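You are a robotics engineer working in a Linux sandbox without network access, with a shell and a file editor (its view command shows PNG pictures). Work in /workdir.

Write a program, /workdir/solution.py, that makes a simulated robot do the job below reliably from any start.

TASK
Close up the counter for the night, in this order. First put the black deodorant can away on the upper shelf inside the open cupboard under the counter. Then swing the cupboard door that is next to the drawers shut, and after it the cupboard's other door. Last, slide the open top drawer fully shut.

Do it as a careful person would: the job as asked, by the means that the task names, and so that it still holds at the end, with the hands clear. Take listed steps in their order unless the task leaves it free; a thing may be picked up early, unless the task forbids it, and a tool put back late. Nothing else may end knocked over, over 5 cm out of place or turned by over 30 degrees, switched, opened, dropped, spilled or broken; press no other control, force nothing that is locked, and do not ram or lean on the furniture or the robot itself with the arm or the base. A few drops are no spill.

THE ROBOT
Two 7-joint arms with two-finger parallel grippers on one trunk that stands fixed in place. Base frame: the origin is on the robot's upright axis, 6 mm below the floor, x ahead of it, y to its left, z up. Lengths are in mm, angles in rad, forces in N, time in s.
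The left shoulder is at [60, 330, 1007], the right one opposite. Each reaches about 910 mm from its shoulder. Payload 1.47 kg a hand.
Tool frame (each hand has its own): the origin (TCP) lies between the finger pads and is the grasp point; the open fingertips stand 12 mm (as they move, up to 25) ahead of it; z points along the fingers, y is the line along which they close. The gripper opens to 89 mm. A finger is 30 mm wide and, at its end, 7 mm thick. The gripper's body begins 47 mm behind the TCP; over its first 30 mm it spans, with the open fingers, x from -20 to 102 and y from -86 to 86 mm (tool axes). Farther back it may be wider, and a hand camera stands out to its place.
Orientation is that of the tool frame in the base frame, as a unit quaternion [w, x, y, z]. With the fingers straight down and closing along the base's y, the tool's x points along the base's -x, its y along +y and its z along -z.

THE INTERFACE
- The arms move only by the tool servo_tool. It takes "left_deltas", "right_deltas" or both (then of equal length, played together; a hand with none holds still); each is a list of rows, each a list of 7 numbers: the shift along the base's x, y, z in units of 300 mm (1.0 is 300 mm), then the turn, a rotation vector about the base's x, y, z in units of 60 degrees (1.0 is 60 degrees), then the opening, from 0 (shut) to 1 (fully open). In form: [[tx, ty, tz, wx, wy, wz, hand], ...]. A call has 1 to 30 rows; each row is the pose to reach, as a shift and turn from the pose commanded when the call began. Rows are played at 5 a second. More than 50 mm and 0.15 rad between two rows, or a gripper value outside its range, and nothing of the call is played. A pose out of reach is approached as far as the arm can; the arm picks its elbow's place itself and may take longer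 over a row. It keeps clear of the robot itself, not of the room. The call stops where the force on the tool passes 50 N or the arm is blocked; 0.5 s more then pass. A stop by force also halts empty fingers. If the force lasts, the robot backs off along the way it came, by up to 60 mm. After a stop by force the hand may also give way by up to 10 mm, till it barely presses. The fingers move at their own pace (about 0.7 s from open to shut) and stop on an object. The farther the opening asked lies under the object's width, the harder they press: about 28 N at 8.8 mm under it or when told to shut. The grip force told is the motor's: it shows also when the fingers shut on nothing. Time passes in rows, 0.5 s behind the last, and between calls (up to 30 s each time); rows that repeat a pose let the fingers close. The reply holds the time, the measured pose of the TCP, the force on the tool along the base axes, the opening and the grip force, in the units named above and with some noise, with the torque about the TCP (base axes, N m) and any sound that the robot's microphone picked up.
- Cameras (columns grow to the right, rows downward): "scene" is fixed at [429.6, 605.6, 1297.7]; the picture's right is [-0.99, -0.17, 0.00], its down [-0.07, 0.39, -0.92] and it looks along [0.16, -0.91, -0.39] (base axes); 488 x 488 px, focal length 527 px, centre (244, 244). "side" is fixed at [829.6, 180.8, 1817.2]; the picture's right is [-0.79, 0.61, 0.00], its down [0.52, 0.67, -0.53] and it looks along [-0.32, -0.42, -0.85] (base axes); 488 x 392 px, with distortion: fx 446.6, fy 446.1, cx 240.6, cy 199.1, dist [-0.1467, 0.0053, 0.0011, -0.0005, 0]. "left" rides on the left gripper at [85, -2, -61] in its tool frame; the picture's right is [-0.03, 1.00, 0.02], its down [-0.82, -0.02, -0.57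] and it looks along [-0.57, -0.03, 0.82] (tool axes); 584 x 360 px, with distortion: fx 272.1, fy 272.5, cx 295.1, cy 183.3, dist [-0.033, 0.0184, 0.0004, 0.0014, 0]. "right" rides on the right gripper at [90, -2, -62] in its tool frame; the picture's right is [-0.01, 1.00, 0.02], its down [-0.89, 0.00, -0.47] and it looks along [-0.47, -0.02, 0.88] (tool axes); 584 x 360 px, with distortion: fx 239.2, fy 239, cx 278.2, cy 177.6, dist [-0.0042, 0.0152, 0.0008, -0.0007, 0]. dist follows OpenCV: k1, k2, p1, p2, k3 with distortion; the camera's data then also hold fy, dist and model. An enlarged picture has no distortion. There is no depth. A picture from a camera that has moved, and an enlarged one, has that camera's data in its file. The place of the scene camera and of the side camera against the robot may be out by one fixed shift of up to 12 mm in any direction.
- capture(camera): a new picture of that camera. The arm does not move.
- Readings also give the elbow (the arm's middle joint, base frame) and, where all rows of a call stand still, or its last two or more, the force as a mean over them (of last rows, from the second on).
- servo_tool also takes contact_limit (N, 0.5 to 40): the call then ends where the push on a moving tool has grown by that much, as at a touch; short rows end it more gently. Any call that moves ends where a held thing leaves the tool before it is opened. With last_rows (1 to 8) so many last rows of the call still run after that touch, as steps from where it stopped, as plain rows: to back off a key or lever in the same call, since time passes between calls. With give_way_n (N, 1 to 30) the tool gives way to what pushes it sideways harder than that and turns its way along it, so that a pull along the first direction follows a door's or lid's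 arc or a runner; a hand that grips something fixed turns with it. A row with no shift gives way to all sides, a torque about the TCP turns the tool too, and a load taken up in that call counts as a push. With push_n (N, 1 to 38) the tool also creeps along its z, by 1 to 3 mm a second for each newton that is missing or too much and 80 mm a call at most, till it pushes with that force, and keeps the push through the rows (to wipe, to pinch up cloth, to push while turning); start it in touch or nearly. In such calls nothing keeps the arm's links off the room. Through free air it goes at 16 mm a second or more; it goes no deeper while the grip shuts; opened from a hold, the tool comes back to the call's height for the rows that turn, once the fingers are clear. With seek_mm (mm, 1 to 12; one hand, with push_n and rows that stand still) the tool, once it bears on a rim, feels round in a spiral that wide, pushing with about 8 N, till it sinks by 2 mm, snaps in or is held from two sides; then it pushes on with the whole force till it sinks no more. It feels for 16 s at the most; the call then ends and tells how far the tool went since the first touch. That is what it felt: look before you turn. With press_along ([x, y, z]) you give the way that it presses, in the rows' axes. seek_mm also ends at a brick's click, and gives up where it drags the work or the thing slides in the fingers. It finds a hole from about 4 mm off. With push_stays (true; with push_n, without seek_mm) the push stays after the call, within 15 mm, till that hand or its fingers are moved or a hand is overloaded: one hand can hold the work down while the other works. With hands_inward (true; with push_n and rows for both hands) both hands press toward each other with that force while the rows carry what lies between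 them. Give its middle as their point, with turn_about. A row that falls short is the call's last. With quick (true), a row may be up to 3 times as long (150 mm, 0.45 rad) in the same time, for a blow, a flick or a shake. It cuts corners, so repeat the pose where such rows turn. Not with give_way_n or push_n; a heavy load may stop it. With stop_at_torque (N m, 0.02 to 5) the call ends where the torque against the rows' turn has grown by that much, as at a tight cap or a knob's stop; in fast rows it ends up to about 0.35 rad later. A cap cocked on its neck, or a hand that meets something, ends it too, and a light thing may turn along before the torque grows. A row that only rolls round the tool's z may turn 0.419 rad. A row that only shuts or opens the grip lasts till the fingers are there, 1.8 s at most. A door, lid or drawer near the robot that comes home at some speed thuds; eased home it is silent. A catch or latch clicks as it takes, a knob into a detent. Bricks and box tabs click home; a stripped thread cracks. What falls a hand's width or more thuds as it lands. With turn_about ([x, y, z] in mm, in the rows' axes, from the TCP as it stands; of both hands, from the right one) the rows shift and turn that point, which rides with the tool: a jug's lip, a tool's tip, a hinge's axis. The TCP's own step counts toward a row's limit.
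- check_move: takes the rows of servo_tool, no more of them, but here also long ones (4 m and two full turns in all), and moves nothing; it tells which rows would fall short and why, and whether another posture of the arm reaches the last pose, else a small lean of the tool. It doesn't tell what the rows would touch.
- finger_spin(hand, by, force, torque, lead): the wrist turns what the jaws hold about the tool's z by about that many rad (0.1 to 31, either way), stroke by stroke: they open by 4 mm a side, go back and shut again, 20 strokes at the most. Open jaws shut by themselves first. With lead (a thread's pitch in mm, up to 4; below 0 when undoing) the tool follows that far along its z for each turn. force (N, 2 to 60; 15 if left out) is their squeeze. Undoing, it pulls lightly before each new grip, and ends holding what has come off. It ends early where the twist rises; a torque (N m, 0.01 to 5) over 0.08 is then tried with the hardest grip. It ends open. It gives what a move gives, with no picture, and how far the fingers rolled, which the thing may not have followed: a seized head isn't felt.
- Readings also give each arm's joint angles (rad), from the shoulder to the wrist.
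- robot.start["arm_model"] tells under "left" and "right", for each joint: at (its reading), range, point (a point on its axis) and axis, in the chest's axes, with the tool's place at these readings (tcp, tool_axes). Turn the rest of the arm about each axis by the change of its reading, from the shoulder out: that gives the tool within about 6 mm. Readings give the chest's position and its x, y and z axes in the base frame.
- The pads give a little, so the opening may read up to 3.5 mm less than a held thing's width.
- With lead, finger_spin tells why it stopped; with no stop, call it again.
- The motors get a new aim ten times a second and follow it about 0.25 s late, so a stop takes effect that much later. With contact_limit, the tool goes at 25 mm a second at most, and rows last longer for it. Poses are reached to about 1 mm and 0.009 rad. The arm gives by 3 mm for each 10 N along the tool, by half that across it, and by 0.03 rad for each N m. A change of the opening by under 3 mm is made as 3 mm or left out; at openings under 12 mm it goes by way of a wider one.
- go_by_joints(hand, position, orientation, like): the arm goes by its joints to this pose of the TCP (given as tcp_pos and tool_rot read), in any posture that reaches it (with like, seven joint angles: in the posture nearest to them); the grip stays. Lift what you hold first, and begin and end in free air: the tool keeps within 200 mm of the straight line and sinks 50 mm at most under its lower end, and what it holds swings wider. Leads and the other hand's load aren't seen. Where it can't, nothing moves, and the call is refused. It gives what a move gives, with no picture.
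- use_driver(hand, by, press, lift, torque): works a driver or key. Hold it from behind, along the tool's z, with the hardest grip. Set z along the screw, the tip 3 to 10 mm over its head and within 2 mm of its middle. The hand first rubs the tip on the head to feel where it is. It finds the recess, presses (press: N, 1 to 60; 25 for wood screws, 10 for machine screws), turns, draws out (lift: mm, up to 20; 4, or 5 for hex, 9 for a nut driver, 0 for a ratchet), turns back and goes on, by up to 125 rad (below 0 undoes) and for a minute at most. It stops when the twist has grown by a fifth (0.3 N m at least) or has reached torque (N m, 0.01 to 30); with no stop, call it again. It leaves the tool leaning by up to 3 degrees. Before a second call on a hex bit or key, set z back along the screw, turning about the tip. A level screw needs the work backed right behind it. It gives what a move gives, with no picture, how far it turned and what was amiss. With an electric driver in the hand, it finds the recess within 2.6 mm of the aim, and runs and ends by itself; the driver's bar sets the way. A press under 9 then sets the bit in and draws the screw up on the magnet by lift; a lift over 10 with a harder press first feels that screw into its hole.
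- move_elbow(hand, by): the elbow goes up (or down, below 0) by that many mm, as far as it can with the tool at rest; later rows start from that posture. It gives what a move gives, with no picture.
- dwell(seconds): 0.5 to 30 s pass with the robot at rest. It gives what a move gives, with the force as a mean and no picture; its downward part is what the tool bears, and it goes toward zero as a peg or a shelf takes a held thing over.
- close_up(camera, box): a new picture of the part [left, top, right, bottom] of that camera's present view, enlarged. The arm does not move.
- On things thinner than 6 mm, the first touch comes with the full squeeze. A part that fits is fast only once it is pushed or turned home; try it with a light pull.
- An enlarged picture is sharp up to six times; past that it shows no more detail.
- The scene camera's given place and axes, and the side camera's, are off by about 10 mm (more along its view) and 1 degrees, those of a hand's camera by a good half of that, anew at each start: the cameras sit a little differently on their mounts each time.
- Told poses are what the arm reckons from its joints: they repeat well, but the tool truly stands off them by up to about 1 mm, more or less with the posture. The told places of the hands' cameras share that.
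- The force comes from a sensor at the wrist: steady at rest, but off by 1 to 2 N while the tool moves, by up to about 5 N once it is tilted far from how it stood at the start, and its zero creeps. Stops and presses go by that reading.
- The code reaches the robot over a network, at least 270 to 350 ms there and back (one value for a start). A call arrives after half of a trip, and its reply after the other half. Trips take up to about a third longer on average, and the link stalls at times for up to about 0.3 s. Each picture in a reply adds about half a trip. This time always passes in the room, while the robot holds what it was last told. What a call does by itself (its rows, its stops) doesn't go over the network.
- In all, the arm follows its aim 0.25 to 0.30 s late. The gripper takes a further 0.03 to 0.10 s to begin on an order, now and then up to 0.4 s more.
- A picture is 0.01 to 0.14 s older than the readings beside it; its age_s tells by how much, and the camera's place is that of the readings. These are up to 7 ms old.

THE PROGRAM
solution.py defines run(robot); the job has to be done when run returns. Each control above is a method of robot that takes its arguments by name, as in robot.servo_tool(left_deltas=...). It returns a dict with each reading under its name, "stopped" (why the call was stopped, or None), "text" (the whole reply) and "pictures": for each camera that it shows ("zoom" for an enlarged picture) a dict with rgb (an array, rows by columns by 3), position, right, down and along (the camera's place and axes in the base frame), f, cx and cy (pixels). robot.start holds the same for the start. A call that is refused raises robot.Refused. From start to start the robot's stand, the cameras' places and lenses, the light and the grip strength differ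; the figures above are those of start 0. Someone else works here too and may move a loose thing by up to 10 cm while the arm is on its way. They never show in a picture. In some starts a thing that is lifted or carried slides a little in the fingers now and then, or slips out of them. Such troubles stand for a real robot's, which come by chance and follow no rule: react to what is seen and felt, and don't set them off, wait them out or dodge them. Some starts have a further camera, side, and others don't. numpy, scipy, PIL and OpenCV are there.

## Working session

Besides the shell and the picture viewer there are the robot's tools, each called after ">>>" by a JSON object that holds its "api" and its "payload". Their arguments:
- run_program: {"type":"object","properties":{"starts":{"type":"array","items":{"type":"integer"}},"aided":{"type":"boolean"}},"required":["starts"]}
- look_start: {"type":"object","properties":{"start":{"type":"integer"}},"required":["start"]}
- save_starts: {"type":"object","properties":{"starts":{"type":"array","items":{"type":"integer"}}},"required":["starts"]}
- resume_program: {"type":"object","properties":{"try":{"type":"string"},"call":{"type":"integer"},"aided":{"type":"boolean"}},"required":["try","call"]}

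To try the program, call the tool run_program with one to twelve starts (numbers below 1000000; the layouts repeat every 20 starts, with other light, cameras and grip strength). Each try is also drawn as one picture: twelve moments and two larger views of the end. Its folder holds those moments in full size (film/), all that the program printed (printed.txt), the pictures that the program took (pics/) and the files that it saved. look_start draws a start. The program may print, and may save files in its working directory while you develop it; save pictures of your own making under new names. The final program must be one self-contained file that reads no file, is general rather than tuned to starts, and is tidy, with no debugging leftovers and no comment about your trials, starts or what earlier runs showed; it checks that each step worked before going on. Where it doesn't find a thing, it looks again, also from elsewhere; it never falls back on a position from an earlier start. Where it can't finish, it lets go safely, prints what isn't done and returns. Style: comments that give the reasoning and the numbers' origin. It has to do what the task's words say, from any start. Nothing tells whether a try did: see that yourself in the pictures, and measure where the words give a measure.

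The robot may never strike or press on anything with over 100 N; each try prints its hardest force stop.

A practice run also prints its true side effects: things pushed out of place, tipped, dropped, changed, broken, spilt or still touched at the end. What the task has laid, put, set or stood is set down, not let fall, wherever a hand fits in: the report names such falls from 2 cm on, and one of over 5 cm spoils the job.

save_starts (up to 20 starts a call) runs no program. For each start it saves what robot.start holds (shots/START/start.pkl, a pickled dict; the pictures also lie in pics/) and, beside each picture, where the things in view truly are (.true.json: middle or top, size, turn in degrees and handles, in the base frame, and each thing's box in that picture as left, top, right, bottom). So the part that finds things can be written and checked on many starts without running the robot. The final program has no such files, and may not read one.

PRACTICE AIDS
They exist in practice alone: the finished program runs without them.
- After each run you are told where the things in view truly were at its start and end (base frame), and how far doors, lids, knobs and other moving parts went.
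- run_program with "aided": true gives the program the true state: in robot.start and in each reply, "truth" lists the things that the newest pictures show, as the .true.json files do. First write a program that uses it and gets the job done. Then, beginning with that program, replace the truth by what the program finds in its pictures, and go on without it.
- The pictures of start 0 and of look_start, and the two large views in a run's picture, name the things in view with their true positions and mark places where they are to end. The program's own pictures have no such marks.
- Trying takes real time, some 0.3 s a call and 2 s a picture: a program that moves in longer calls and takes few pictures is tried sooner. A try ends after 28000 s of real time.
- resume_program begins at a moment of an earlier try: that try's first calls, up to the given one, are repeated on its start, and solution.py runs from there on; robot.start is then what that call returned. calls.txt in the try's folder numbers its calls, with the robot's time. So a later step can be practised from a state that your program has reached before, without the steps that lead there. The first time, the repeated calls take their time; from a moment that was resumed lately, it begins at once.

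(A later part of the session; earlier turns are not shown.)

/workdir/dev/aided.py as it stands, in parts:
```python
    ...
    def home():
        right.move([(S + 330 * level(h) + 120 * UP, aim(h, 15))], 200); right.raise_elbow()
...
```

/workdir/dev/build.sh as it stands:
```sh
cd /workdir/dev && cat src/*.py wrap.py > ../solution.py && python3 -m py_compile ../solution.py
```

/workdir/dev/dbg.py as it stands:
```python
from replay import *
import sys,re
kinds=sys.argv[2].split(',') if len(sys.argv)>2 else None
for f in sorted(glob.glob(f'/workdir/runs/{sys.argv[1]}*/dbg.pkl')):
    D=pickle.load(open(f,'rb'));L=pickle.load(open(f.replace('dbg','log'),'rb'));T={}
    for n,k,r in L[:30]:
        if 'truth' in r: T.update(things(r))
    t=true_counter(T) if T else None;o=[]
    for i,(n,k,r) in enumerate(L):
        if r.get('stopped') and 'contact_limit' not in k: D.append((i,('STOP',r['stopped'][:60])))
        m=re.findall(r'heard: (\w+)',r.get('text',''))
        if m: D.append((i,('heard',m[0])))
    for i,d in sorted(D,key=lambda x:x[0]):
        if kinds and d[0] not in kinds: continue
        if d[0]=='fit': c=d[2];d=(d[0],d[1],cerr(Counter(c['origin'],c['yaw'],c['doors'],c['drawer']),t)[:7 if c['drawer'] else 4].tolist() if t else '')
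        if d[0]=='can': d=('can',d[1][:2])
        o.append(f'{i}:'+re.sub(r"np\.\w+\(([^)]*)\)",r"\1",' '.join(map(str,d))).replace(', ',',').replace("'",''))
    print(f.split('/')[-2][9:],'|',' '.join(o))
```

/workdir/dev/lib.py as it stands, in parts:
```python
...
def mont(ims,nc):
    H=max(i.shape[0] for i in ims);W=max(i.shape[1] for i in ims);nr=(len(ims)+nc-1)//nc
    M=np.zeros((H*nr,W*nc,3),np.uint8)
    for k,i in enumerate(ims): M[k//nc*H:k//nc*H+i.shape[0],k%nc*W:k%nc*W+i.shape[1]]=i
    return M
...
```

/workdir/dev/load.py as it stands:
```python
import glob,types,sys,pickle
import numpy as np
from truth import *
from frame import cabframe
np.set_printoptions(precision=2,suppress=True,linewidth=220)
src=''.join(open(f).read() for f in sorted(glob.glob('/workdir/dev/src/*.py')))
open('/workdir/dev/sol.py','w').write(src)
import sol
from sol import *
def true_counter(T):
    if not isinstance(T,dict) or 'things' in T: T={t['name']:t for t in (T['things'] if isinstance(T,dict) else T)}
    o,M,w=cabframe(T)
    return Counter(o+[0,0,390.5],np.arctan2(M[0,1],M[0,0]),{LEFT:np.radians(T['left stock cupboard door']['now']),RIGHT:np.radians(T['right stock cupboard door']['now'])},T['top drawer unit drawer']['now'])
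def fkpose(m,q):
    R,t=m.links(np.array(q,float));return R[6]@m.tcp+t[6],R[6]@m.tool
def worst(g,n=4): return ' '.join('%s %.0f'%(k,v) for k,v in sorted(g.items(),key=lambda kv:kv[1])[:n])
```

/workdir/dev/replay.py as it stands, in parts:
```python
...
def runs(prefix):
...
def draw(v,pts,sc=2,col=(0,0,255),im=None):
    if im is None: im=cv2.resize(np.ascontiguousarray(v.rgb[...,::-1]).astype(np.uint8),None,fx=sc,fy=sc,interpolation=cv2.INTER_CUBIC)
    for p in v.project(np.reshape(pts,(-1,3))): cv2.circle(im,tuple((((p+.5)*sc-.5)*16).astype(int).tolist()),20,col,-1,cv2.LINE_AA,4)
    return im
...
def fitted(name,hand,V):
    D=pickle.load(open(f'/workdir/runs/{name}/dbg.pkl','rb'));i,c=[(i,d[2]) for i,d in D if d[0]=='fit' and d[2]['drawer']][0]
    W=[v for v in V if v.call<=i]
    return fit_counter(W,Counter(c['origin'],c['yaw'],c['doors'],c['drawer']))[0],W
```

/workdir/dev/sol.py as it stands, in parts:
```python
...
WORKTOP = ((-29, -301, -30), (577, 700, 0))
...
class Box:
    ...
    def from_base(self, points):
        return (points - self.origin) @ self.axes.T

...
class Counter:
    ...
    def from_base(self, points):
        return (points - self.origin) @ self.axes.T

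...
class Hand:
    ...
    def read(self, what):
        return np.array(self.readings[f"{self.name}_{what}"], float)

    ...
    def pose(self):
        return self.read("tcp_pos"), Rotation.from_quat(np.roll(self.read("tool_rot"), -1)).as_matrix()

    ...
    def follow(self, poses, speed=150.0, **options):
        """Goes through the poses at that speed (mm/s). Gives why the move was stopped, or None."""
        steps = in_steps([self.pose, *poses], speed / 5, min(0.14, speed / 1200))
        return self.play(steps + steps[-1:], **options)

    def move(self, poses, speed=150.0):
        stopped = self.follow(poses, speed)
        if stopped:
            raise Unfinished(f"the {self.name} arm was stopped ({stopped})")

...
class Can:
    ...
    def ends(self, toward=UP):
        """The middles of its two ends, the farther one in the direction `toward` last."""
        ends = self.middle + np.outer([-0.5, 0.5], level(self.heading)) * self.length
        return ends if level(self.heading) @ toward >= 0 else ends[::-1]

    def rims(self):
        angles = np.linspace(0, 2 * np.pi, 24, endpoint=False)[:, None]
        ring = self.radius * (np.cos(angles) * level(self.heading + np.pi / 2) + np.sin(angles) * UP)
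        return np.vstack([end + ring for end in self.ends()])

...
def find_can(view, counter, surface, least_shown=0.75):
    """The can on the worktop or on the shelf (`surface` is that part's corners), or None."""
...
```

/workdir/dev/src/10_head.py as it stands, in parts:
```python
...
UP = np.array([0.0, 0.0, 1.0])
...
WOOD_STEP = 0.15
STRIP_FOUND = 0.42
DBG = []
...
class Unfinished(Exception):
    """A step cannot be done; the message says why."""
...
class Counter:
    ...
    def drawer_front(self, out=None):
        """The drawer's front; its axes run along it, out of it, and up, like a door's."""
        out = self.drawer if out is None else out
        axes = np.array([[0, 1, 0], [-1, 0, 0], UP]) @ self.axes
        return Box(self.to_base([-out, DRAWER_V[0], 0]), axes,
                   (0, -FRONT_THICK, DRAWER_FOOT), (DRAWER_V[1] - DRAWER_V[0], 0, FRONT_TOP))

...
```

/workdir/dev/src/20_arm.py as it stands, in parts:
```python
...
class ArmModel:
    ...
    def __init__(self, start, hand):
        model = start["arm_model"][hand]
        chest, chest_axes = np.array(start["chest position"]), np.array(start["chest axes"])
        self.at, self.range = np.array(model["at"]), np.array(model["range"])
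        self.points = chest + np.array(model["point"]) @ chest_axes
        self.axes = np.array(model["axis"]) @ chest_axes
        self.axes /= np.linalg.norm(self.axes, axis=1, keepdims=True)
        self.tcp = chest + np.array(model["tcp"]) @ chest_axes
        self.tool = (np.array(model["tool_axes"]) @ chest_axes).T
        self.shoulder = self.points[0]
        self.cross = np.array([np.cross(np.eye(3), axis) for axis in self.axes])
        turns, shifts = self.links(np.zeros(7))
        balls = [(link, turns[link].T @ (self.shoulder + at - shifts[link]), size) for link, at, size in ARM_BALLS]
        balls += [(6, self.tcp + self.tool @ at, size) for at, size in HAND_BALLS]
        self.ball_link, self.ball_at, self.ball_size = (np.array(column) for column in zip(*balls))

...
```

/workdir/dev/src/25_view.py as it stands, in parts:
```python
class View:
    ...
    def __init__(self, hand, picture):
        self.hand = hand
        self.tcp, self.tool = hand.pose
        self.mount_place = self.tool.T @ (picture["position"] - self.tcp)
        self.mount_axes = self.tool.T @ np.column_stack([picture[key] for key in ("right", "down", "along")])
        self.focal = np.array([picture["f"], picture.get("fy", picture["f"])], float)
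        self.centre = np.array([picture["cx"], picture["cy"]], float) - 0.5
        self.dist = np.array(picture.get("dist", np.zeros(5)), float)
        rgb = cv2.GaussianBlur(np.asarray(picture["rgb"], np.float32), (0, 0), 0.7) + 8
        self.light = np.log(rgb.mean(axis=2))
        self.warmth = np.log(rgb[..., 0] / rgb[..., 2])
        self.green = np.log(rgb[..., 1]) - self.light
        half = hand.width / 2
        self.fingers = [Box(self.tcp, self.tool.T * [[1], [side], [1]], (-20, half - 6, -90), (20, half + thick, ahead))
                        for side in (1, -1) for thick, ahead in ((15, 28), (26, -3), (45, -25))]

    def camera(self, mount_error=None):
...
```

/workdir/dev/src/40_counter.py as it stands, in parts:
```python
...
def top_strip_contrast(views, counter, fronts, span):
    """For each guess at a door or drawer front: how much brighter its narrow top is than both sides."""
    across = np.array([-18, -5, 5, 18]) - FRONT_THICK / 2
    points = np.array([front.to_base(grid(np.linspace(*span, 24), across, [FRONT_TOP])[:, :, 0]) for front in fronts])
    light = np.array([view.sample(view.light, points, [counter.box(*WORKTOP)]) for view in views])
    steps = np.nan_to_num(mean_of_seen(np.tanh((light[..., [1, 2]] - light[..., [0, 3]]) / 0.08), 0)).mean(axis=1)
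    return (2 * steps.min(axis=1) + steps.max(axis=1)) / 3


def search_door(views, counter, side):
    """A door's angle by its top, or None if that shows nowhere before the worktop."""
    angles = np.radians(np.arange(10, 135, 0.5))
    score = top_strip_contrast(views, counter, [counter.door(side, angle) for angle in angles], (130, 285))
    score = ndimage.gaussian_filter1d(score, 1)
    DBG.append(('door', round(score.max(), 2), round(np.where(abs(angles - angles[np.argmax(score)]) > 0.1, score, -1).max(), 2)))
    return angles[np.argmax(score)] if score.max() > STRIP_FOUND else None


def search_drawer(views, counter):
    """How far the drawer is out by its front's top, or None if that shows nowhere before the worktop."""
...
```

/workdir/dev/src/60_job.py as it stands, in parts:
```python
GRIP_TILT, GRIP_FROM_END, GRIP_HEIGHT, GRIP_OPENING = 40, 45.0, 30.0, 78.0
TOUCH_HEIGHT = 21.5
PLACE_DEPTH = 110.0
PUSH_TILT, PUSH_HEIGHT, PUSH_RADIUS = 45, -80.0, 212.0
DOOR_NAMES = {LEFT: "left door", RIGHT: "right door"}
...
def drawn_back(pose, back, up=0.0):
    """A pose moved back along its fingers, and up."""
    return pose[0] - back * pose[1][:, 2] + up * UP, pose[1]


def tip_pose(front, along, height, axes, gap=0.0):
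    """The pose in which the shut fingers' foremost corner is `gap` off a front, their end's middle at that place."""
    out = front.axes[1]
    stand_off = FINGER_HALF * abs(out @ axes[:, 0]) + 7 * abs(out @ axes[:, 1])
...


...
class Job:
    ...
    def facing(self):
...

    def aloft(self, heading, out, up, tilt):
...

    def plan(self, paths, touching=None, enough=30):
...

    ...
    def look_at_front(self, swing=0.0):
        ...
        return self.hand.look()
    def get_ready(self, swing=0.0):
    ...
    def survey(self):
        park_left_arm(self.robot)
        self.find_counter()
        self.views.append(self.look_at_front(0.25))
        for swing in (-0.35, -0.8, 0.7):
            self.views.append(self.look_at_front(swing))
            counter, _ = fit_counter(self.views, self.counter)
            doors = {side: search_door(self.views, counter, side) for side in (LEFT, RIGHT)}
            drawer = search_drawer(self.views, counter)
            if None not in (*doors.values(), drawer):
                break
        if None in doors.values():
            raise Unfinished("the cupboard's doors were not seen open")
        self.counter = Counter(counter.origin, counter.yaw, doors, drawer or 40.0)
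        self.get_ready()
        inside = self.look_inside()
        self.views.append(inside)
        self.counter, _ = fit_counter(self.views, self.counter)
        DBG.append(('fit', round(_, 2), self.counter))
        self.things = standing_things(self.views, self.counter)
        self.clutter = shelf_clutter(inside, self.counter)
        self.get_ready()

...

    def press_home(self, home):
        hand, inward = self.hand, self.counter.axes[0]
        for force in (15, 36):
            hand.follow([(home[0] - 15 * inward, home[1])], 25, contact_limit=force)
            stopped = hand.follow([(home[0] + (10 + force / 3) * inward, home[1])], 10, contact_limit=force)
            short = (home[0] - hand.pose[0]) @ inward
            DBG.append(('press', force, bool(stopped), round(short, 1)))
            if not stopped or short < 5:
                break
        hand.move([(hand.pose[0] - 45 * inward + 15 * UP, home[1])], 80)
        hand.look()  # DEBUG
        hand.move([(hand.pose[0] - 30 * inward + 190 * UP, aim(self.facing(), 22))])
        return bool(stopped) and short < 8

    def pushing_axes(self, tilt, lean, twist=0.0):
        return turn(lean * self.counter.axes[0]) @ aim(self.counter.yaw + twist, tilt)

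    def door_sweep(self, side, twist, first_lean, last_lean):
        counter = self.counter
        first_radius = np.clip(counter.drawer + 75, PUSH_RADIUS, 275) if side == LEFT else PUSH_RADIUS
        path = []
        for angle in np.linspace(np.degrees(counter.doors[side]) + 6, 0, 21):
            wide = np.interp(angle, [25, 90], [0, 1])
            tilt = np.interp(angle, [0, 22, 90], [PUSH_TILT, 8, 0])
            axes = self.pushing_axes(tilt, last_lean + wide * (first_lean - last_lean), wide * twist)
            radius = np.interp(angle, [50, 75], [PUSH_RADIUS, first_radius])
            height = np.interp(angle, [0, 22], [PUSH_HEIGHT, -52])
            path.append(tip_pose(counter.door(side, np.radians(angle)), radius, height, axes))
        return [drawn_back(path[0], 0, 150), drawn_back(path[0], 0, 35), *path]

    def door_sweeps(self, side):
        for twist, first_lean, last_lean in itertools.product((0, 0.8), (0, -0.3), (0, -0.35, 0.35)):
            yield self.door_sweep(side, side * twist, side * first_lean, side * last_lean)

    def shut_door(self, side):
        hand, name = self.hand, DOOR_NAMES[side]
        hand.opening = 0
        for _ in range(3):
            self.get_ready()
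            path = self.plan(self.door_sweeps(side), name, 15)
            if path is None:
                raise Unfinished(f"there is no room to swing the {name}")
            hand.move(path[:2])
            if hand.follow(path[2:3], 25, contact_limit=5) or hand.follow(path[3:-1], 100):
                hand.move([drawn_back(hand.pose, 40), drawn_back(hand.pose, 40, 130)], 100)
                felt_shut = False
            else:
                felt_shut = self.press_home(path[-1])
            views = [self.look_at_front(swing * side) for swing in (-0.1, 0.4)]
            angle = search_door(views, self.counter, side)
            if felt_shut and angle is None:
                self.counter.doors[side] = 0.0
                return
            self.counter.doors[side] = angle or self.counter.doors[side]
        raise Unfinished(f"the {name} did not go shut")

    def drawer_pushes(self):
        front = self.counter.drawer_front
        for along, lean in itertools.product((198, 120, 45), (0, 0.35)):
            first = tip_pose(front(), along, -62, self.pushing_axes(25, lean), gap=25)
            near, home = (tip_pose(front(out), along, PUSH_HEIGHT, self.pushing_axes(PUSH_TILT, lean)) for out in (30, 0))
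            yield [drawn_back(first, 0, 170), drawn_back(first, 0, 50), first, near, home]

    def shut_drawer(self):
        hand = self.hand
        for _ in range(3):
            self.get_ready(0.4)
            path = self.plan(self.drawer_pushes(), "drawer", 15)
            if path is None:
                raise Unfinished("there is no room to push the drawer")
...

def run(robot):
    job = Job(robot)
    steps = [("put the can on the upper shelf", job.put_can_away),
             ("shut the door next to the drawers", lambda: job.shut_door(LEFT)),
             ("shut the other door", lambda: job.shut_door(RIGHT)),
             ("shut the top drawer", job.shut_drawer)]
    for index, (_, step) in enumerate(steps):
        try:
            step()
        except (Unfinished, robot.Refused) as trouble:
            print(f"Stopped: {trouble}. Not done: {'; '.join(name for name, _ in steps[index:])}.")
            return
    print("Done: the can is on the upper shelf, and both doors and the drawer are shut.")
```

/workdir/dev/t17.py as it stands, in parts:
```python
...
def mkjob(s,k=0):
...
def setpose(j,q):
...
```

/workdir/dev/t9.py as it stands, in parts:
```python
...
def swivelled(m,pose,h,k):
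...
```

View /workdir/out/a.png

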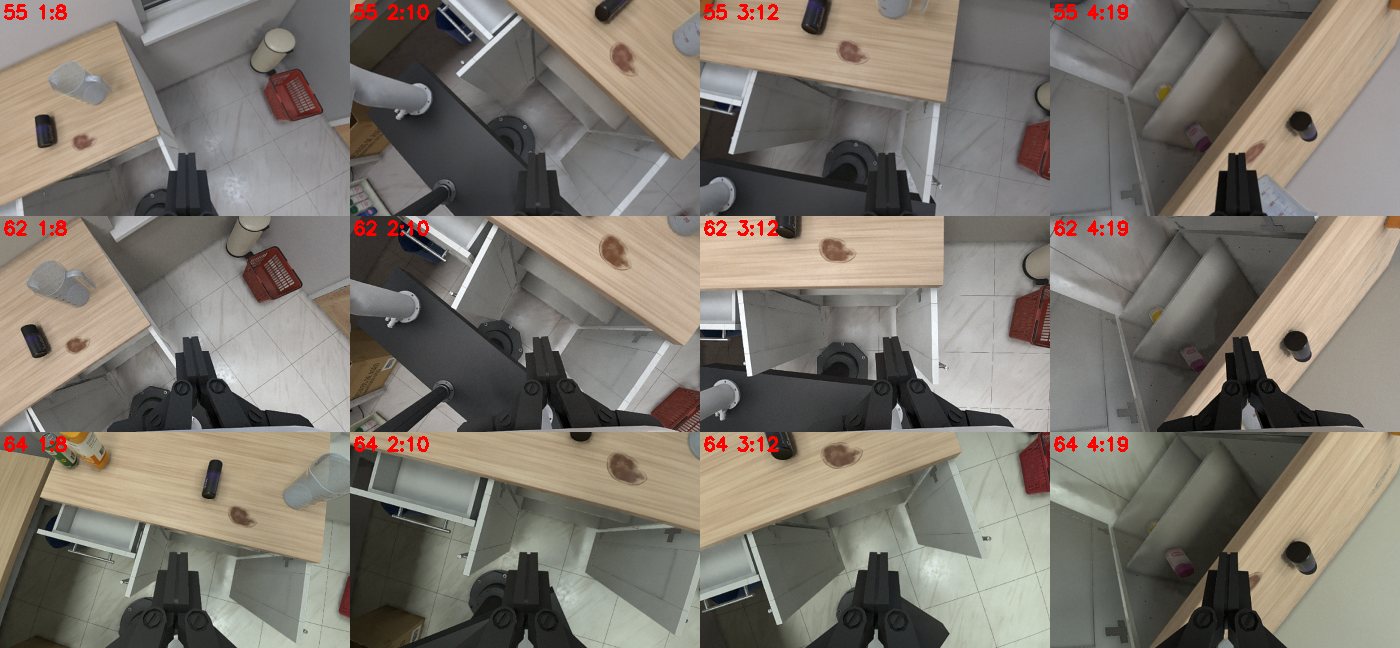

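```bash
cd /workdir/dev && python3 - <<'E'
p='/workdir/dev/src/40_counter.py';s=open(p).read()
s=s.replace("return (2 * steps.min(axis=1) + steps.max(axis=1)) / 3","return steps.clip(0).mean(axis=1)")
s=s.replace("def search_door(views, counter, side):","def search_door(views, counter, side, least):").replace("return angles[np.argmax(score)] if score.max() > STRIP_FOUND else None","return angles[np.argmax(score)] if score.max() > least else None").replace("> STRIP_FOUND","> BOTH_EDGES")
s=s.replace("np.arange(10, 135, 0.5)","np.arange(10, 120, 0.5)")
open(p,'w').write(s)
p='/workdir/dev/src/10_head.py';s=open(p).read()
s=s.replace("STRIP_FOUND = 0.42","ONE_EDGE, BOTH_EDGES = 0.38, 0.65")
open(p,'w').write(s)
p='/workdir/dev/src/25_view.py';s=open(p).read()
s=s.replace("(20, half + thick, ahead))","(20, wide, ahead))").replace("for thick, ahead in ((15, 28), (26, -3), (45, -25))]","\n                        for wide, ahead in ((half + 15, 28), (half + 26, -3), (half + 45, -25), (92, -45))]").replace("for side in (1, -1) \n","for side in (1, -1)\n")
open(p,'w').write(s)
p='/workdir/dev/src/20_arm.py';s=open(p).read()
s=s.replace('''        self.points = chest''','''        self.range[4] = -2.1, 2.1
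        self.points = chest''')
open(p,'w').write(s)
p='/workdir/dev/src/60_job.py';s=open(p).read()
s=s.replace("TOUCH_HEIGHT = 21.5","TOUCH_HEIGHT = 22.5").replace("search_door(self.views, counter, side)","search_door(self.views, counter, side, ONE_EDGE)")
a=s.index('    def press_home');b=s.index('    def pushing_axes')
s=s[:a]+'''    def press_home(self, home):
        hand, inward = self.hand, self.counter.axes[0]
        for force in (15, 36):
            stopped = hand.follow([(home[0] + (10 + force / 3) * inward, home[1])], 12, contact_limit=force)
            short = (home[0] - hand.pose[0]) @ inward
            DBG.append(('press', force, bool(stopped), round(short, 1)))
            if not stopped or short < 4:
                break
        return bool(stopped) and short < 8

    def push_shut(self, name, strokes):
        hand = self.hand
        start = hand.pose
        inward = self.counter.axes[0]

        def whole(stroke):
            clear = (stroke[-1][0] - 90 * inward + 60 * UP, stroke[-6][1])
            return [drawn_back(stroke[0], 0, 160), drawn_back(stroke[0], 0, 45), *stroke,
                    stroke[-2], clear, drawn_back(clear, 0, 100), start]

        path = self.plan(map(whole, strokes), name, 15)
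        if path is None:
            raise Unfinished(f"there is no room for the arm at the {name}")
        hand.move(path[:2])
        if hand.follow(path[2:3], 25, contact_limit=5) or hand.follow(path[3:-5], 100):
            hand.move([drawn_back(hand.pose, 40), drawn_back(hand.pose, 40, 130)], 100)
            return False
        shut = self.press_home(path[-5])
        hand.move(path[-4:], 120)
        return shut

'''+s[b:]
a=s.index('    def shut_door');b=s.index('def run(')
s=s[:a]+'''    def shut_door(self, side):
        self.hand.opening = 0
        for _ in range(3):
            self.get_ready()
            felt_shut = self.push_shut(DOOR_NAMES[side], self.door_sweeps(side))
            views = [self.look_at_front(swing * side) for swing in (0.4, -0.1)]
            angle = search_door(views, self.counter, side, BOTH_EDGES if felt_shut else ONE_EDGE)
            if felt_shut and angle is None:
                self.counter.doors[side] = 0.0
                return
            self.counter.doors[side] = angle or self.counter.doors[side]
        raise Unfinished(f"the {DOOR_NAMES[side]} did not go shut")

    def drawer_pushes(self):
        for along, lean in itertools.product((198, 120, 45), (0, 0.35)):
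            stroke = []
            for out in np.linspace(self.counter.drawer + 25, 0, 11):
                axes = self.pushing_axes(np.interp(out, [25, 150], [PUSH_TILT, 25]), lean)
                height = np.interp(out, [25, 150], [PUSH_HEIGHT, -62])
                stroke.append(tip_pose(self.counter.drawer_front(out), along, height, axes))
            yield stroke

    def shut_drawer(self):
        for _ in range(3):
            self.get_ready(0.4)
            felt_shut = self.push_shut("drawer", self.drawer_pushes())
            out = search_drawer([self.look_at_front(swing) for swing in (0.7, 0.3)], self.counter)
            if felt_shut and out is None:
                self.counter.drawer = 0.0
                return
            self.counter.drawer = out or self.counter.drawer
        raise Unfinished("the drawer did not go shut")


'''+s[b:]
s=s.replace("        return [drawn_back(path[0], 0, 150), drawn_back(path[0], 0, 35), *path]","        return path")
open(p,'w').write(s)
E
sh build.sh; cat > t18.py <<'E'
from t17 import *
from multiprocessing import Pool
class Got(Exception): pass
def boom(*a,**k): raise Got()
def one(s):
    o=[]
    for side in(1,-1,0):
     for k,ang in((-.1,None),(0.15,108),(.45,None)):
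      j=mkjob(s,k);j.hand.move=boom
      if side==0: h=j.facing()+.4;setpose(j,swivelled(j.hand.model,j.aloft(h,330,150,15),h,k))
      if ang: j.counter.doors[-1]=np.radians(ang);j.counter.drawer=220
      if side<1: j.counter.doors[1]=0
      if side==0: j.counter.doors[-1]=0
      sol.DBG.clear()
      try: j.push_shut(DOOR_NAMES[side],j.door_sweeps(side)) if side else j.push_shut('drawer',j.drawer_pushes())
      except (Got,Unfinished): pass
      d=sol.DBG[0][2];o.append('NONE' if d is None else '#%d %s%d j%.1f'%(d[0],d[1][0][1][:1],d[1][0][0],d[1][1]))
     o.append('|')
    return f'{s} '+' '.join(o).replace(' w20','').replace('j0','')
for l in Pool(2).map(one,range(20)): print(l)
E
OMP_NUM_THREADS=1 python3 t18.py; cat > t20.py <<'E'
from replay import *
for name,hand,V,L in runs('009'):
    c,W=fitted(name,hand,V);sol.DBG.clear()
    for s in(1,-1): search_door(W[:4],c,s,0)
    search_drawer(W[:4],c)
    if '68' not in name: search_door(V[-8:-6],c,1,0);search_door(V[-5:-3],c,-1,0);search_drawer(V[-2:],c)
    print(name,' '.join('%.2f/%.2f'%d[1:] for d in sol.DBG))
E
python3 t20.py
```

```text
0 #1 .2 #1 .2 #1 .2 | #4 .6 #1 .3 #10 .3 | #0 .2 #0 .3 #0 .2 |
1 #1 .2 #1 .2 #1 .2 | #0 .3 #0 .2 #1 .2 | #0 .1 #0 .1 #0 .1 |
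2 #1 .2 #1 .2 #0 .3 | #2 .3 #2 .3 #2 .2 | #1 .1 #1 .1 #1 .1 |
3 #10 .3 #1 .3 #1 .3 | #1 .3 #1 .3 #1 .2 | #0 .2 #0 .1 #0 .1 |
4 #0 .2 #0 s14 .8 #8 .5 | #1 .2 #7 .3 #1 .1 | #0 .2 #0 .1 #0 .1 |
5 #1 .3 #1 .2 #1 .2 | #3 .9 #1 .3 #1 .2 | #0 .1 #0 .1 #0 .1 |
6 #1 .3 #1 .3 #1 .2 | #3 .8 #1 .3 #1 .2 | #0 .2 #0 .1 #0 .1 |
7 #1 .2 #1 .2 #1 .2 | #9 .3 #1 .3 #7 .3 | #0 .1 #0 .1 #0 .1 |
8 #7 s17 .5 #10 .3 #7 .3 | #10 .3 #1 .3 #1 .2 | #0 .2 #0 .1 #0 .1 |
9 #1 .2 #1 .2 #1 .2 | #1 .4 #4 .4 #10 .5 | #0 .3 #1 .1 #0 .3 |
10 #1 .2 #1 .2 #1 .2 | #1 .5 #4 .3 #10 .4 | #0 .2 #0 .2 #0 .2 |
11 #1 .3 #1 .3 #1 .2 | #3 .5 #6 .3 #1 .2 | #0 .2 #0 .1 #0 .1 |
12 #1 .3 #1 .3 #1 .2 | #3 .6 #7 .3 #1 .2 | #0 .2 #0 .1 #0 .1 |
13 #1 .2 #1 .2 #1 .2 | #9 .3 #1 .3 #7 .3 | #0 .1 #0 .1 #0 .1 |
14 #1 .2 #1 .2 #1 .2 | #0 .2 #1 .3 #1 .2 | #0 .1 #0 .1 #0 .1 |
15 #0 .2 #0 .2 #0 .2 | #2 .2 #2 .2 #2 .2 | #3 .1 #3 .1 #3 .1 |
16 #1 .2 #1 .2 #1 .2 | #3 .5 #0 .3 #1 .2 | #0 .1 #0 .1 #0 .1 |
17 #1 .2 #1 .2 #1 .2 | #0 .2 #6 .3 #1 .2 | #0 .2 #0 .1 #0 .1 |
18 #1 .2 #1 .2 #1 .2 | NONE #1 .3 #0 .2 | #0 .1 #0 .1 #0 .1 |
19 #1 .2 #1 .2 #1 .2 | #0 .2 #1 .2 #1 .2 | #0 .1 #0 .1 #0 .1 |
009_start55 0.96/0.22 0.71/0.21 1.00/0.41 0.33/0.20 0.26/0.15 0.16/0.15
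009_start60 0.97/0.26 0.95/0.29 0.87/0.34 0.20/0.18 0.28/0.23 0.30/0.17
009_start62 1.00/0.22 0.58/0.22 1.00/0.41 0.24/0.16 0.27/0.18 0.26/0.18
009_start63 1.00/0.19 0.99/0.31 1.00/0.48 0.17/0.17 0.28/0.22 0.33/0.26
009_start64 0.95/0.17 0.64/0.35 0.99/0.34 0.21/0.19 0.32/0.22 0.31/0.29
009_start67 0.95/0.25 0.81/0.23 0.84/0.44 0.21/0.21 0.33/0.23 0.29/0.29
009_start68 1.00/0.20 0.94/0.29 0.99/0.47
```

```bash
cd /workdir/dev && python3 - <<'E'
p='/workdir/dev/src/60_job.py';s=open(p).read()
s=s.replace("def door_sweep(self, side, twist, first_lean, last_lean):","def door_sweep(self, side, twist, last_lean, last_radius):")
s=s.replace("last_lean + wide * (first_lean - last_lean)","(1 - wide) * last_lean")
s=s.replace("radius = np.interp(angle, [50, 75], [PUSH_RADIUS, first_radius])","radius = np.interp(angle, [20, 50, 75], [last_radius, PUSH_RADIUS, first_radius])")
a=s.index('    def door_sweeps');b=s.index('    def shut_door')
s=s[:a]+'''    def door_sweeps(self, side):
        endings = ((0, 212), (-0.35, 212), (0.35, 212), (-0.35, 160), (0.52, 212), (-0.52, 160), (-0.52, 120))
        for twist, (lean, radius) in itertools.product((0, 0.8), endings):
            yield self.door_sweep(side, side * twist, side * lean, radius)

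'''+s[b:]
open(p,'w').write(s)
E
sed -i 's/((-.1,None),(0.15,108),(.45,None))/((-.2,None),(0.15,108),(.5,None))/' t18.py; OMP_NUM_THREADS=1 python3 t18.py
```

```text
0 #1 .2 #1 .2 #1 .2 | #4 w14 .2 #3 .3 #3 .3 | #0 .2 #0 .3 #0 .2 |
1 #1 .2 #1 .2 #1 .2 | #13 w14 .2 #0 .2 #1 .2 | #0 .1 #0 .1 #0 .1 |
2 #1 .2 #1 .2 #0 .3 | #2 .3 #2 .3 #2 .2 | #1 .1 #1 .1 #1 .1 |
3 #3 .3 #1 .3 #1 .3 | #1 .3 #10 .3 #1 .2 | #0 .2 #0 .1 #0 .1 |
4 #0 .2 #10 .3 #3 .3 | #1 .2 #3 .2 #1 .2 | #0 .3 #0 .1 #0 .1 |
5 #1 .3 #1 .2 #1 .2 | #3 .2 #13 w14 .2 #1 .2 | #0 .2 #0 .1 #0 .1 |
6 #3 .2 #1 .3 #1 .2 | #3 .2 #1 .3 #1 .2 | #0 .3 #0 .1 #0 .1 |
7 #1 .2 #1 .2 #1 .2 | #0 .3 #1 .3 #8 .3 | #0 .2 #0 .1 #0 .1 |
8 #5 w14 .2 #10 .3 #1 .3 | #3 .2 #1 .3 #1 .2 | #1 .2 #0 .1 #0 .1 |
9 #1 .2 #1 .2 #1 .2 | #4 w14 .2 #3 .3 #10 .3 | #0 .3 #1 .1 #0 .3 |
10 #1 .2 #1 .2 #1 .2 | #4 w14 .2 #3 .3 #10 .3 | #0 .2 #0 .2 #0 .2 |
11 #3 .2 #1 .3 #1 .2 | #10 .3 #7 .3 #1 .3 | #0 .2 #0 .1 #0 .1 |
12 #3 .2 #1 .3 #1 .2 | #3 .3 #8 .3 #1 .3 | #0 .2 #0 .1 #0 .1 |
13 #1 .2 #1 .2 #1 .2 | #0 .3 #1 .3 #8 .3 | #0 .2 #0 .1 #0 .1 |
14 #1 .3 #1 .2 #1 .2 | #0 .3 #1 .3 #3 .3 | #0 .2 #0 .1 #0 .1 |
15 #0 .2 #0 .2 #0 .2 | #2 .2 #2 .2 #2 .2 | #3 .2 #3 .1 #3 .1 |
16 #1 .2 #1 .2 #1 .2 | #10 .3 #0 .3 #1 .2 | #0 .2 #0 .1 #0 .1 |
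17 #1 .3 #1 .2 #1 .2 | #13 w14 .2 #7 .3 #1 .3 | #0 .2 #0 .1 #0 .1 |
18 #1 .2 #1 .2 #1 .2 | #3 .3 #1 .3 #0 .3 | #0 .2 #0 .1 #0 .1 |
19 #1 .3 #1 .2 #1 .2 | #0 .3 #1 .2 #1 .3 | #0 .2 #0 .1 #0 .1 |
```

```bash
cd /workdir/dev && sh build.sh
```

```text
(no output)
```

>>> {"api": "run_program", "payload": {"starts": [88,66,69,70,71,72,73,74]}}

```text
start 88: the program ran to its end; ended at 221 s after 99 calls; force stops 0; side effects: none; picture: runs/010_start88/film.png
truly, at the start (base frame, mm): deodorant can middle [672.0, -317.0, 926.0], turned 84.0 degrees; top stock cupboard shelf top [800.0, -432.0, 522.0], turned -96.0 degrees; left stock cupboard door middle [389.0, -116.0, 513.0], turned to 82.2 degrees (shut 0.0, open 108.0); right stock cupboard door middle [329.0, -651.0, 513.0], turned to 82.7 degrees (shut 0.0, open 108.0); top drawer unit drawer middle [607.0, 93.0, 783.0], slid to 161.9 (shut 0.0, open 475.0); measuring jug middle [613.0, -552.0, 975.0], turned -107.0 degrees; lid middle [725.0, 110.0, 1131.0], turned -106.0 degrees
truly, at the end (base frame, mm): deodorant can middle [634.0, -323.0, 546.0], turned 84.0 degrees; top stock cupboard shelf top [800.0, -432.0, 522.0], turned -96.0 degrees; left stock cupboard door middle [530.0, -252.0, 513.0], turned to -0.0 degrees (shut 0.0, open 108.0); right stock cupboard door middle [497.0, -548.0, 513.0], turned to -0.0 degrees (shut 0.0, open 108.0); top drawer unit drawer middle [768.0, 75.0, 783.0], slid to -0.0 (shut 0.0, open 475.0); measuring jug middle [613.0, -552.0, 975.0], turned -107.0 degrees
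truly, parts that move: left stock cupboard door turns from 0 (shut) to 108 (open) degrees: 82.2 at the start, -0 to 82.2 on the way, -0 at the end; right stock cupboard door turns from 0 (shut) to 108 (open) degrees: 82.7 at the start, -0 to 82.7 on the way, -0 at the end; top drawer unit drawer slides from 0 (shut) to 475 (open) mm: 161.9 at the start, -0 to 161.9 on the way, -0 at the end; second drawer unit drawer slides from 0 (shut) to 475 (open) mm: -0 at the start, -0 to -0 on the way, -0 at the end; third drawer unit drawer slides from 0 (shut) to 475 (open) mm: 0 at the start, 0 to 0 on the way, 0 at the end
Done: the can is on the upper shelf, and both doors and the drawer are shut.

start 66: the program ran to its end; ended at 229 s after 100 calls; force stops 0; side effects: none; picture: runs/010_start66/film.png
truly, at the start (base frame, mm): deodorant can middle [701.0, -231.0, 915.0], turned 88.0 degrees; left stock cupboard door middle [403.0, -33.0, 503.0], turned to 90.0 degrees (shut 0.0, open 108.0); right stock cupboard door middle [384.0, -617.0, 503.0], turned to 92.5 degrees (shut 0.0, open 108.0); top drawer unit drawer middle [582.0, 173.0, 773.0], slid to 185.1 (shut 0.0, open 475.0); lid middle [721.0, 198.0, 1121.0], turned -102.0 degrees; orange juice bottle middle [721.0, 198.0, 1008.0], turned -102.0 degrees; measuring jug middle [762.0, -494.0, 964.0], turned -24.0 degrees
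truly, at the end (base frame, mm): left stock cupboard door middle [556.0, -178.0, 503.0], turned to -0.0 degrees (shut 0.0, open 108.0); right stock cupboard door middle [547.0, -475.0, 503.0], turned to -0.0 degrees (shut 0.0, open 108.0); top drawer unit drawer middle [767.0, 167.0, 773.0], slid to -0.0 (shut 0.0, open 475.0)
truly, parts that move: left stock cupboard door turns from 0 (shut) to 108 (open) degrees: 90 at the start, -0 to 90 on the way, -0 at the end; right stock cupboard door turns from 0 (shut) to 108 (open) degrees: 92.5 at the start, 0 to 92.5 on the way, -0 at the end; top drawer unit drawer slides from 0 (shut) to 475 (open) mm: 185.1 at the start, -0 to 185.1 on the way, -0 at the end; second drawer unit drawer slides from 0 (shut) to 475 (open) mm: -0 at the start, -0 to -0 on the way, -0 at the end; third drawer unit drawer slides from 0 (shut) to 475 (open) mm: 0 at the start, 0 to 0 on the way, 0 at the end
Done: the can is on the upper shelf, and both doors and the drawer are shut.

start 69: the program ran to its end; ended at 212 s after 102 calls; force stops 0; side effects: none; picture: runs/010_start69/film.png
truly, at the start (base frame, mm): deodorant can middle [655.0, -48.0, 918.0], turned 92.0 degrees; left stock cupboard door middle [345.0, 128.0, 506.0], turned to 90.0 degrees (shut 0.0, open 108.0); right stock cupboard door middle [369.0, -449.0, 506.0], turned to 90.0 degrees (shut 0.0, open 108.0); top drawer unit drawer middle [543.0, 347.0, 776.0], slid to 150.0 (shut 0.0, open 475.0); lid middle [645.0, 382.0, 1124.0], turned -98.0 degrees; orange juice bottle middle [645.0, 382.0, 1012.0], turned -98.0 degrees
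truly, at the end (base frame, mm): deodorant can middle [655.0, -48.0, 918.0], turned 92.0 degrees; left stock cupboard door middle [345.0, 128.0, 506.0], turned to 90.0 degrees (shut 0.0, open 108.0); right stock cupboard door middle [369.0, -449.0, 506.0], turned to 90.0 degrees (shut 0.0, open 108.0); top drawer unit drawer middle [543.0, 347.0, 776.0], slid to 150.0 (shut 0.0, open 475.0); deodorant cap middle [701.0, -46.0, 918.0], turned 92.0 degrees; measuring jug middle [715.0, -374.0, 968.0], turned -72.0 degrees; lid middle [645.0, 382.0, 1124.0], turned -98.0 degrees; orange juice bottle middle [645.0, 382.0, 1012.0], turned -98.0 degrees; drink can middle [600.0, 474.0, 950.0], turned -113.0 degrees
truly, parts that move: left stock cupboard door turns from 0 (shut) to 108 (open) degrees: 90 at the start, 90 to 90 on the way, 90 at the end; right stock cupboard door turns from 0 (shut) to 108 (open) degrees: 90 at the start, 90 to 90 on the way, 90 at the end; top drawer unit drawer slides from 0 (shut) to 475 (open) mm: 150 at the start, 150 to 150 on the way, 150 at the end
Stopped: the can did not stay in the fingers. Not done: put the can on the upper shelf; shut the door next to the drawers; shut the other door; shut the top drawer.

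start 70: the program ran to its end; ended at 228 s after 99 calls; force stops 0; side effects: none; picture: runs/010_start70/film.png
truly, at the start (base frame, mm): deodorant can middle [669.0, -70.0, 916.0], turned 92.0 degrees; left stock cupboard door middle [361.0, 109.0, 505.0], turned to 90.0 degrees (shut 0.0, open 108.0); right stock cupboard door middle [380.0, -462.0, 505.0], turned to 87.6 degrees (shut 0.0, open 108.0); top drawer unit drawer middle [562.0, 327.0, 774.0], slid to 150.0 (shut 0.0, open 475.0); lid middle [664.0, 360.0, 1123.0], turned -98.0 degrees
truly, at the end (base frame, mm): deodorant can middle [634.0, -77.0, 536.0], turned 92.0 degrees; left stock cupboard door middle [523.0, -26.0, 505.0], turned to -0.0 degrees (shut 0.0, open 108.0); right stock cupboard door middle [532.0, -323.0, 505.0], turned to -0.0 degrees (shut 0.0, open 108.0); top drawer unit drawer middle [712.0, 331.0, 774.0], slid to -0.0 (shut 0.0, open 475.0); lid middle [664.0, 360.0, 1123.0], turned -98.0 degrees
truly, parts that move: left stock cupboard door turns from 0 (shut) to 108 (open) degrees: 90 at the start, -0 to 90 on the way, -0 at the end; right stock cupboard door turns from 0 (shut) to 108 (open) degrees: 87.6 at the start, 0 to 87.6 on the way, -0 at the end; top drawer unit drawer slides from 0 (shut) to 475 (open) mm: 150 at the start, 0 to 150 on the way, -0 at the end; second drawer unit drawer slides from 0 (shut) to 475 (open) mm: -0 at the start, -0 to -0 on the way, -0 at the end; third drawer unit drawer slides from 0 (shut) to 475 (open) mm: 0 at the start, 0 to 0 on the way, 0 at the end
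Done: the can is on the upper shelf, and both doors and the drawer are shut.

start 71: the program ran to its end; ended at 227 s after 99 calls; force stops 0; side effects: none; picture: runs/010_start71/film.png
truly, at the start (base frame, mm): deodorant can middle [691.0, -257.0, 926.0], turned 84.0 degrees; left stock cupboard door middle [407.0, -36.0, 513.0], turned to 90.0 degrees (shut 0.0, open 108.0); right stock cupboard door middle [343.0, -618.0, 513.0], turned to 93.1 degrees (shut 0.0, open 108.0); top drawer unit drawer middle [636.0, 151.0, 782.0], slid to 150.0 (shut 0.0, open 475.0); measuring jug middle [726.0, -501.0, 974.0], turned -52.0 degrees
truly, at the end (base frame, mm): deodorant can middle [656.0, -260.0, 546.0], turned 83.0 degrees; left stock cupboard door middle [548.0, -193.0, 513.0], turned to -0.0 degrees (shut 0.0, open 108.0); right stock cupboard door middle [516.0, -488.0, 513.0], turned to -0.0 degrees (shut 0.0, open 108.0); top drawer unit drawer middle [785.0, 135.0, 782.0], slid to -0.0 (shut 0.0, open 475.0)
truly, parts that move: left stock cupboard door turns from 0 (shut) to 108 (open) degrees: 90 at the start, -0 to 90 on the way, -0 at the end; right stock cupboard door turns from 0 (shut) to 108 (open) degrees: 93.1 at the start, -0 to 93.1 on the way, -0 at the end; top drawer unit drawer slides from 0 (shut) to 475 (open) mm: 150 at the start, 0 to 150 on the way, -0 at the end; second drawer unit drawer slides from 0 (shut) to 475 (open) mm: -0 at the start, -0 to -0 on the way, -0 at the end; third drawer unit drawer slides from 0 (shut) to 475 (open) mm: 0 at the start, 0 to 0 on the way, 0 at the end
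Done: the can is on the upper shelf, and both doors and the drawer are shut.

start 72: the program ran to its end; ended at 220 s after 99 calls; force stops 0; side effects: none; picture: runs/010_start72/film.png
truly, at the start (base frame, mm): deodorant can middle [660.0, -130.0, 920.0], turned 96.0 degrees; left stock cupboard door middle [337.0, 27.0, 507.0], turned to 90.0 degrees (shut 0.0, open 108.0); right stock cupboard door middle [396.0, -563.0, 507.0], turned to 95.8 degrees (shut 0.0, open 108.0); top drawer unit drawer middle [511.0, 257.0, 777.0], slid to 160.9 (shut 0.0, open 475.0); lid middle [622.0, 298.0, 1125.0], turned -94.0 degrees; orange juice bottle middle [622.0, 298.0, 1012.0], turned -94.0 degrees; deodorant cap middle [709.0, -125.0, 920.0], turned 96.0 degrees
truly, at the end (base frame, mm): deodorant can middle [627.0, -145.0, 540.0], turned 95.0 degrees; left stock cupboard door middle [507.0, -97.0, 507.0], turned to -0.0 degrees (shut 0.0, open 108.0); right stock cupboard door middle [537.0, -393.0, 507.0], turned to -0.0 degrees (shut 0.0, open 108.0); top drawer unit drawer middle [671.0, 273.0, 777.0], slid to -0.0 (shut 0.0, open 475.0); lid middle [622.0, 298.0, 1125.0], turned -94.0 degrees; drink can middle [572.0, 407.0, 957.0], turned -146.0 degrees; orange juice bottle middle [622.0, 298.0, 1012.0], turned -94.0 degrees
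truly, parts that move: left stock cupboard door turns from 0 (shut) to 108 (open) degrees: 90 at the start, -0 to 90 on the way, -0 at the end; right stock cupboard door turns from 0 (shut) to 108 (open) degrees: 95.8 at the start, 0 to 95.8 on the way, -0 at the end; top drawer unit drawer slides from 0 (shut) to 475 (open) mm: 160.9 at the start, -0 to 160.9 on the way, -0 at the end; second drawer unit drawer slides from 0 (shut) to 475 (open) mm: -0 at the start, -0 to -0 on the way, -0 at the end; third drawer unit drawer slides from 0 (shut) to 475 (open) mm: 0 at the start, 0 to 0 on the way, 0 at the end
Done: the can is on the upper shelf, and both doors and the drawer are shut.

start 73: the program ran to its end; ended at 219 s after 99 calls; force stops 0; side effects: none; picture: runs/010_start73/film.png
truly, at the start (base frame, mm): deodorant can middle [680.0, -208.0, 920.0], turned 84.0 degrees; left stock cupboard door middle [397.0, 13.0, 507.0], turned to 90.0 degrees (shut 0.0, open 108.0); right stock cupboard door middle [337.0, -546.0, 507.0], turned to 83.9 degrees (shut 0.0, open 108.0); top drawer unit drawer middle [626.0, 201.0, 777.0], slid to 150.0 (shut 0.0, open 475.0); lid middle [732.0, 219.0, 1125.0], turned -106.0 degrees; measuring jug middle [702.0, -521.0, 968.0], turned -82.0 degrees; deodorant cap middle [729.0, -213.0, 920.0], turned 84.0 degrees; orange juice bottle middle [732.0, 219.0, 1012.0], turned -106.0 degrees
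truly, at the end (base frame, mm): deodorant can middle [646.0, -210.0, 540.0], turned 84.0 degrees; left stock cupboard door middle [538.0, -143.0, 507.0], turned to -0.0 degrees (shut 0.0, open 108.0); right stock cupboard door middle [506.0, -439.0, 507.0], turned to -0.0 degrees (shut 0.0, open 108.0); top drawer unit drawer middle [775.0, 184.0, 777.0], slid to -0.0 (shut 0.0, open 475.0)
truly, parts that move: left stock cupboard door turns from 0 (shut) to 108 (open) degrees: 90 at the start, -0 to 90 on the way, -0 at the end; right stock cupboard door turns from 0 (shut) to 108 (open) degrees: 83.9 at the start, -0 to 83.9 on the way, -0 at the end; top drawer unit drawer slides from 0 (shut) to 475 (open) mm: 150 at the start, -0 to 150 on the way, -0 at the end; second drawer unit drawer slides from 0 (shut) to 475 (open) mm: -0 at the start, -0 to -0 on the way, -0 at the end; third drawer unit drawer slides from 0 (shut) to 475 (open) mm: 0 at the start, 0 to 0 on the way, 0 at the end
Done: the can is on the upper shelf, and both doors and the drawer are shut.

start 74: the program ran to its end; ended at 217 s after 99 calls; force stops 0; side effects: none; picture: runs/010_start74/film.png
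truly, at the start (base frame, mm): deodorant can middle [682.0, -201.0, 924.0], turned 87.0 degrees; left stock cupboard door middle [391.0, 5.0, 512.0], turned to 90.0 degrees (shut 0.0, open 108.0); right stock cupboard door middle [362.0, -553.0, 512.0], turned to 82.9 degrees (shut 0.0, open 108.0); top drawer unit drawer middle [610.0, 204.0, 782.0], slid to 150.0 (shut 0.0, open 475.0); measuring jug middle [678.0, -421.0, 974.0], turned -73.0 degrees
truly, at the end (base frame, mm): deodorant can middle [646.0, -203.0, 544.0], turned 88.0 degrees; left stock cupboard door middle [540.0, -144.0, 512.0], turned to -0.0 degrees (shut 0.0, open 108.0); right stock cupboard door middle [523.0, -441.0, 512.0], turned to -0.0 degrees (shut 0.0, open 108.0); top drawer unit drawer middle [760.0, 196.0, 782.0], slid to -0.0 (shut 0.0, open 475.0); lid middle [715.0, 228.0, 1130.0], turned -103.0 degrees
truly, parts that move: left stock cupboard door turns from 0 (shut) to 108 (open) degrees: 90 at the start, -0 to 90 on the way, -0 at the end; right stock cupboard door turns from 0 (shut) to 108 (open) degrees: 82.9 at the start, -0 to 82.9 on the way, -0 at the end; top drawer unit drawer slides from 0 (shut) to 475 (open) mm: 150 at the start, -0 to 150 on the way, -0 at the end; second drawer unit drawer slides from 0 (shut) to 475 (open) mm: -0 at the start, -0 to -0 on the way, -0 at the end; third drawer unit drawer slides from 0 (shut) to 475 (open) mm: 0 at the start, 0 to 0 on the way, 0 at the end
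Done: the can is on the upper shelf, and both doors and the drawer are shut.
```

```bash
cd /workdir/dev && python3 dbg.py 010_start66 | cut -c1-1500; python3 dbg.py 010_start69 | cut -c1-500; python3 - <<'E'
from replay import *
ims=[]
for name,hand,V,L in runs('010_start66'):
    c,W=fitted(name,hand,V)
    ims+=[cv2.resize(draw(v,[],1),None,fx=.5,fy=.5) for v in V[6:16]]
    for i,(n,k,r) in enumerate(L):
        if 35<i<62 and 'right_tcp_pos' in r: print(i,r['clock'],c.from_base(np.array(r['right_tcp_pos'])).round(),r['right_gripper_width'],r['right_finger_force'],r['right_ft_force'],(r['stopped'] or '')[-60:][:0])
for name,hand,V,L in runs('010_start69'):
    c,W=fitted(name,hand,V)
    for v in V[5:8]+V[8:10]:
        can=find_can(v,c,WORKTOP,.3);print(can and (c.from_base(can.ends()).round(),can.radius));ims.append(cv2.resize(draw(v,can.rims() if can else [],1),None,fx=.5,fy=.5))
cv2.imwrite('/workdir/out/a.png',lib.mont(ims,5))
E
```

```text
66 | 0:path 80 (0,((80,head),0.08)) 8:fit 0.95  12:door 0.99 0.2 12:door 0.99 0.18 12:drawer 1.0 0.52 17:path 83 (0,((83,self),0.11)) 19:fit 0.95  26:can [2.1,2.1] 31:path 54 (0,((54,worktop),0.12)) 33:can [0.9,1.1] 35:can [3.1] 38:fit 0.94  40:lanes [228.0,198.0,258.0,169.0,140.0,111.0,287.0,83.0,55.0,30.0,13.0] 40:path 30 (0,((30,worktop),0.15)) 53:set down True [110.5,90.0,-350.5] 56:can [0.4,0.8] 56:on shelf [126.9,94.2,-356.9] 62:path 16 (1,((20,worktop),0.29)) 65:heard click 67:press 15 True -1.2 72:door 0.17 0.17 77:path 15 (3,((20,worktop),0.29)) 80:heard click 81:press 15 True -1.4 86:door 0.26 0.16 91:path 20 (0,((20,worktop),0.18)) 95:press 15 True -0.9 95:heard click 100:drawer 0.33 0.24
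69 | 0:path 99 (0,((99,head),0.11)) 8:fit 0.88  12:door 0.95 0.27 12:door 0.85 0.23 12:drawer 1.0 0.4 17:path 78 (0,((78,self),0.09)) 19:fit 0.96  26:can [2.4,2.7] 31:path 54 (0,((54,worktop),0.16)) 33:can [1.0,1.2] 35:can [] 39:can [2.4,2.6] 44:path 54 (0,((54,worktop),0.15)) 46:can [1.0,1.3] 48:can [] 52:can [2.5,2.6] 57:path 54 (0,((54,worktop),0.13)) 59:can [1.0,1.3] 61:can [] 65:can [2.3,2.6] 70:path 54 (0,((54,worktop),0.12)) 72:can [1.0,1.2] 74:can [] 78:can [2.5,2.5] 83:path 54 (0,((54,w
36 77.6 [146. 100.  21.] 77.5 0.0 [-0.4, 0.0, 1.0] 
37 78.9 [145.  99.  27.] 77.5 0.3 [-0.3, -0.3, 0.3] 
38 80.8 [145. 100.  28.] 45.5 27.6 [-0.2, 0.0, 0.5] 
39 83.4 [145.  99.  98.] 45.5 27.9 [-0.4, -0.2, -0.7] 
41 88.3 [-189.   36.   98.] 45.5 27.9 [-0.1, 0.2, -0.9] 
43 91.7 [-189.   35.  -82.] 45.5 27.4 [-0.1, 0.1, -1.1] 
45 94.5 [-175.   35. -193.] 45.5 27.7 [-0.4, 0.4, -0.8] 
47 97.1 [ -99.   35. -261.] 45.5 27.3 [-0.4, 0.2, -0.8] 
49 99.7 [ -14.   63. -292.] 45.5 27.8 [-0.4, -0.1, -0.7] 
51 102.6 [ 111.   91. -318.] 45.5 28.0 [-0.3, -0.1, -0.5] 
53 107.7 [ 111.   91. -352.] 45.5 27.6 [-0.3, 0.0, 0.8] 
54 109.6 [ 110.   91. -352.] 77.9 0.2 [-0.5, -0.1, 0.8] 
55 111.9 [  75.   91. -310.] 77.9 0.1 [-0.1, -0.1, 0.4] 
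57 118.8 [-189.   35.   99.] 77.9 0.1 [-0.4, -0.1, -0.4] 
58 120.9 [-152.   -5.  263.] 0.0 20.5 [-0.5, 0.1, -0.2] 
59 122.1 [-152.   -4.  263.] 0.0 19.9 [-0.4, -0.1, 0.0] 
60 124.2 [-218.  180.  263.] 0.0 19.8 [-0.2, -0.3, 0.1] 
61 125.4 [-218.  179.  263.] 0.0 19.9 [-0.4, 0.1, 0.1] 
(array([[210.,  96.,  26.],
       [102.,  94.,  26.]]), np.float64(26.142942663756212))
(array([[217.,  98.,  24.],
       [101.,  97.,  24.]]), np.float64(23.694254164068912))
None
(array([[210.,  96.,  26.],
       [102.,  94.,  26.]]), np.float64(26.08897029813424))
(array([[217.,  98.,  24.],
       [101.,  98.,  24.]]), np.float64(23.54140530571894))
```

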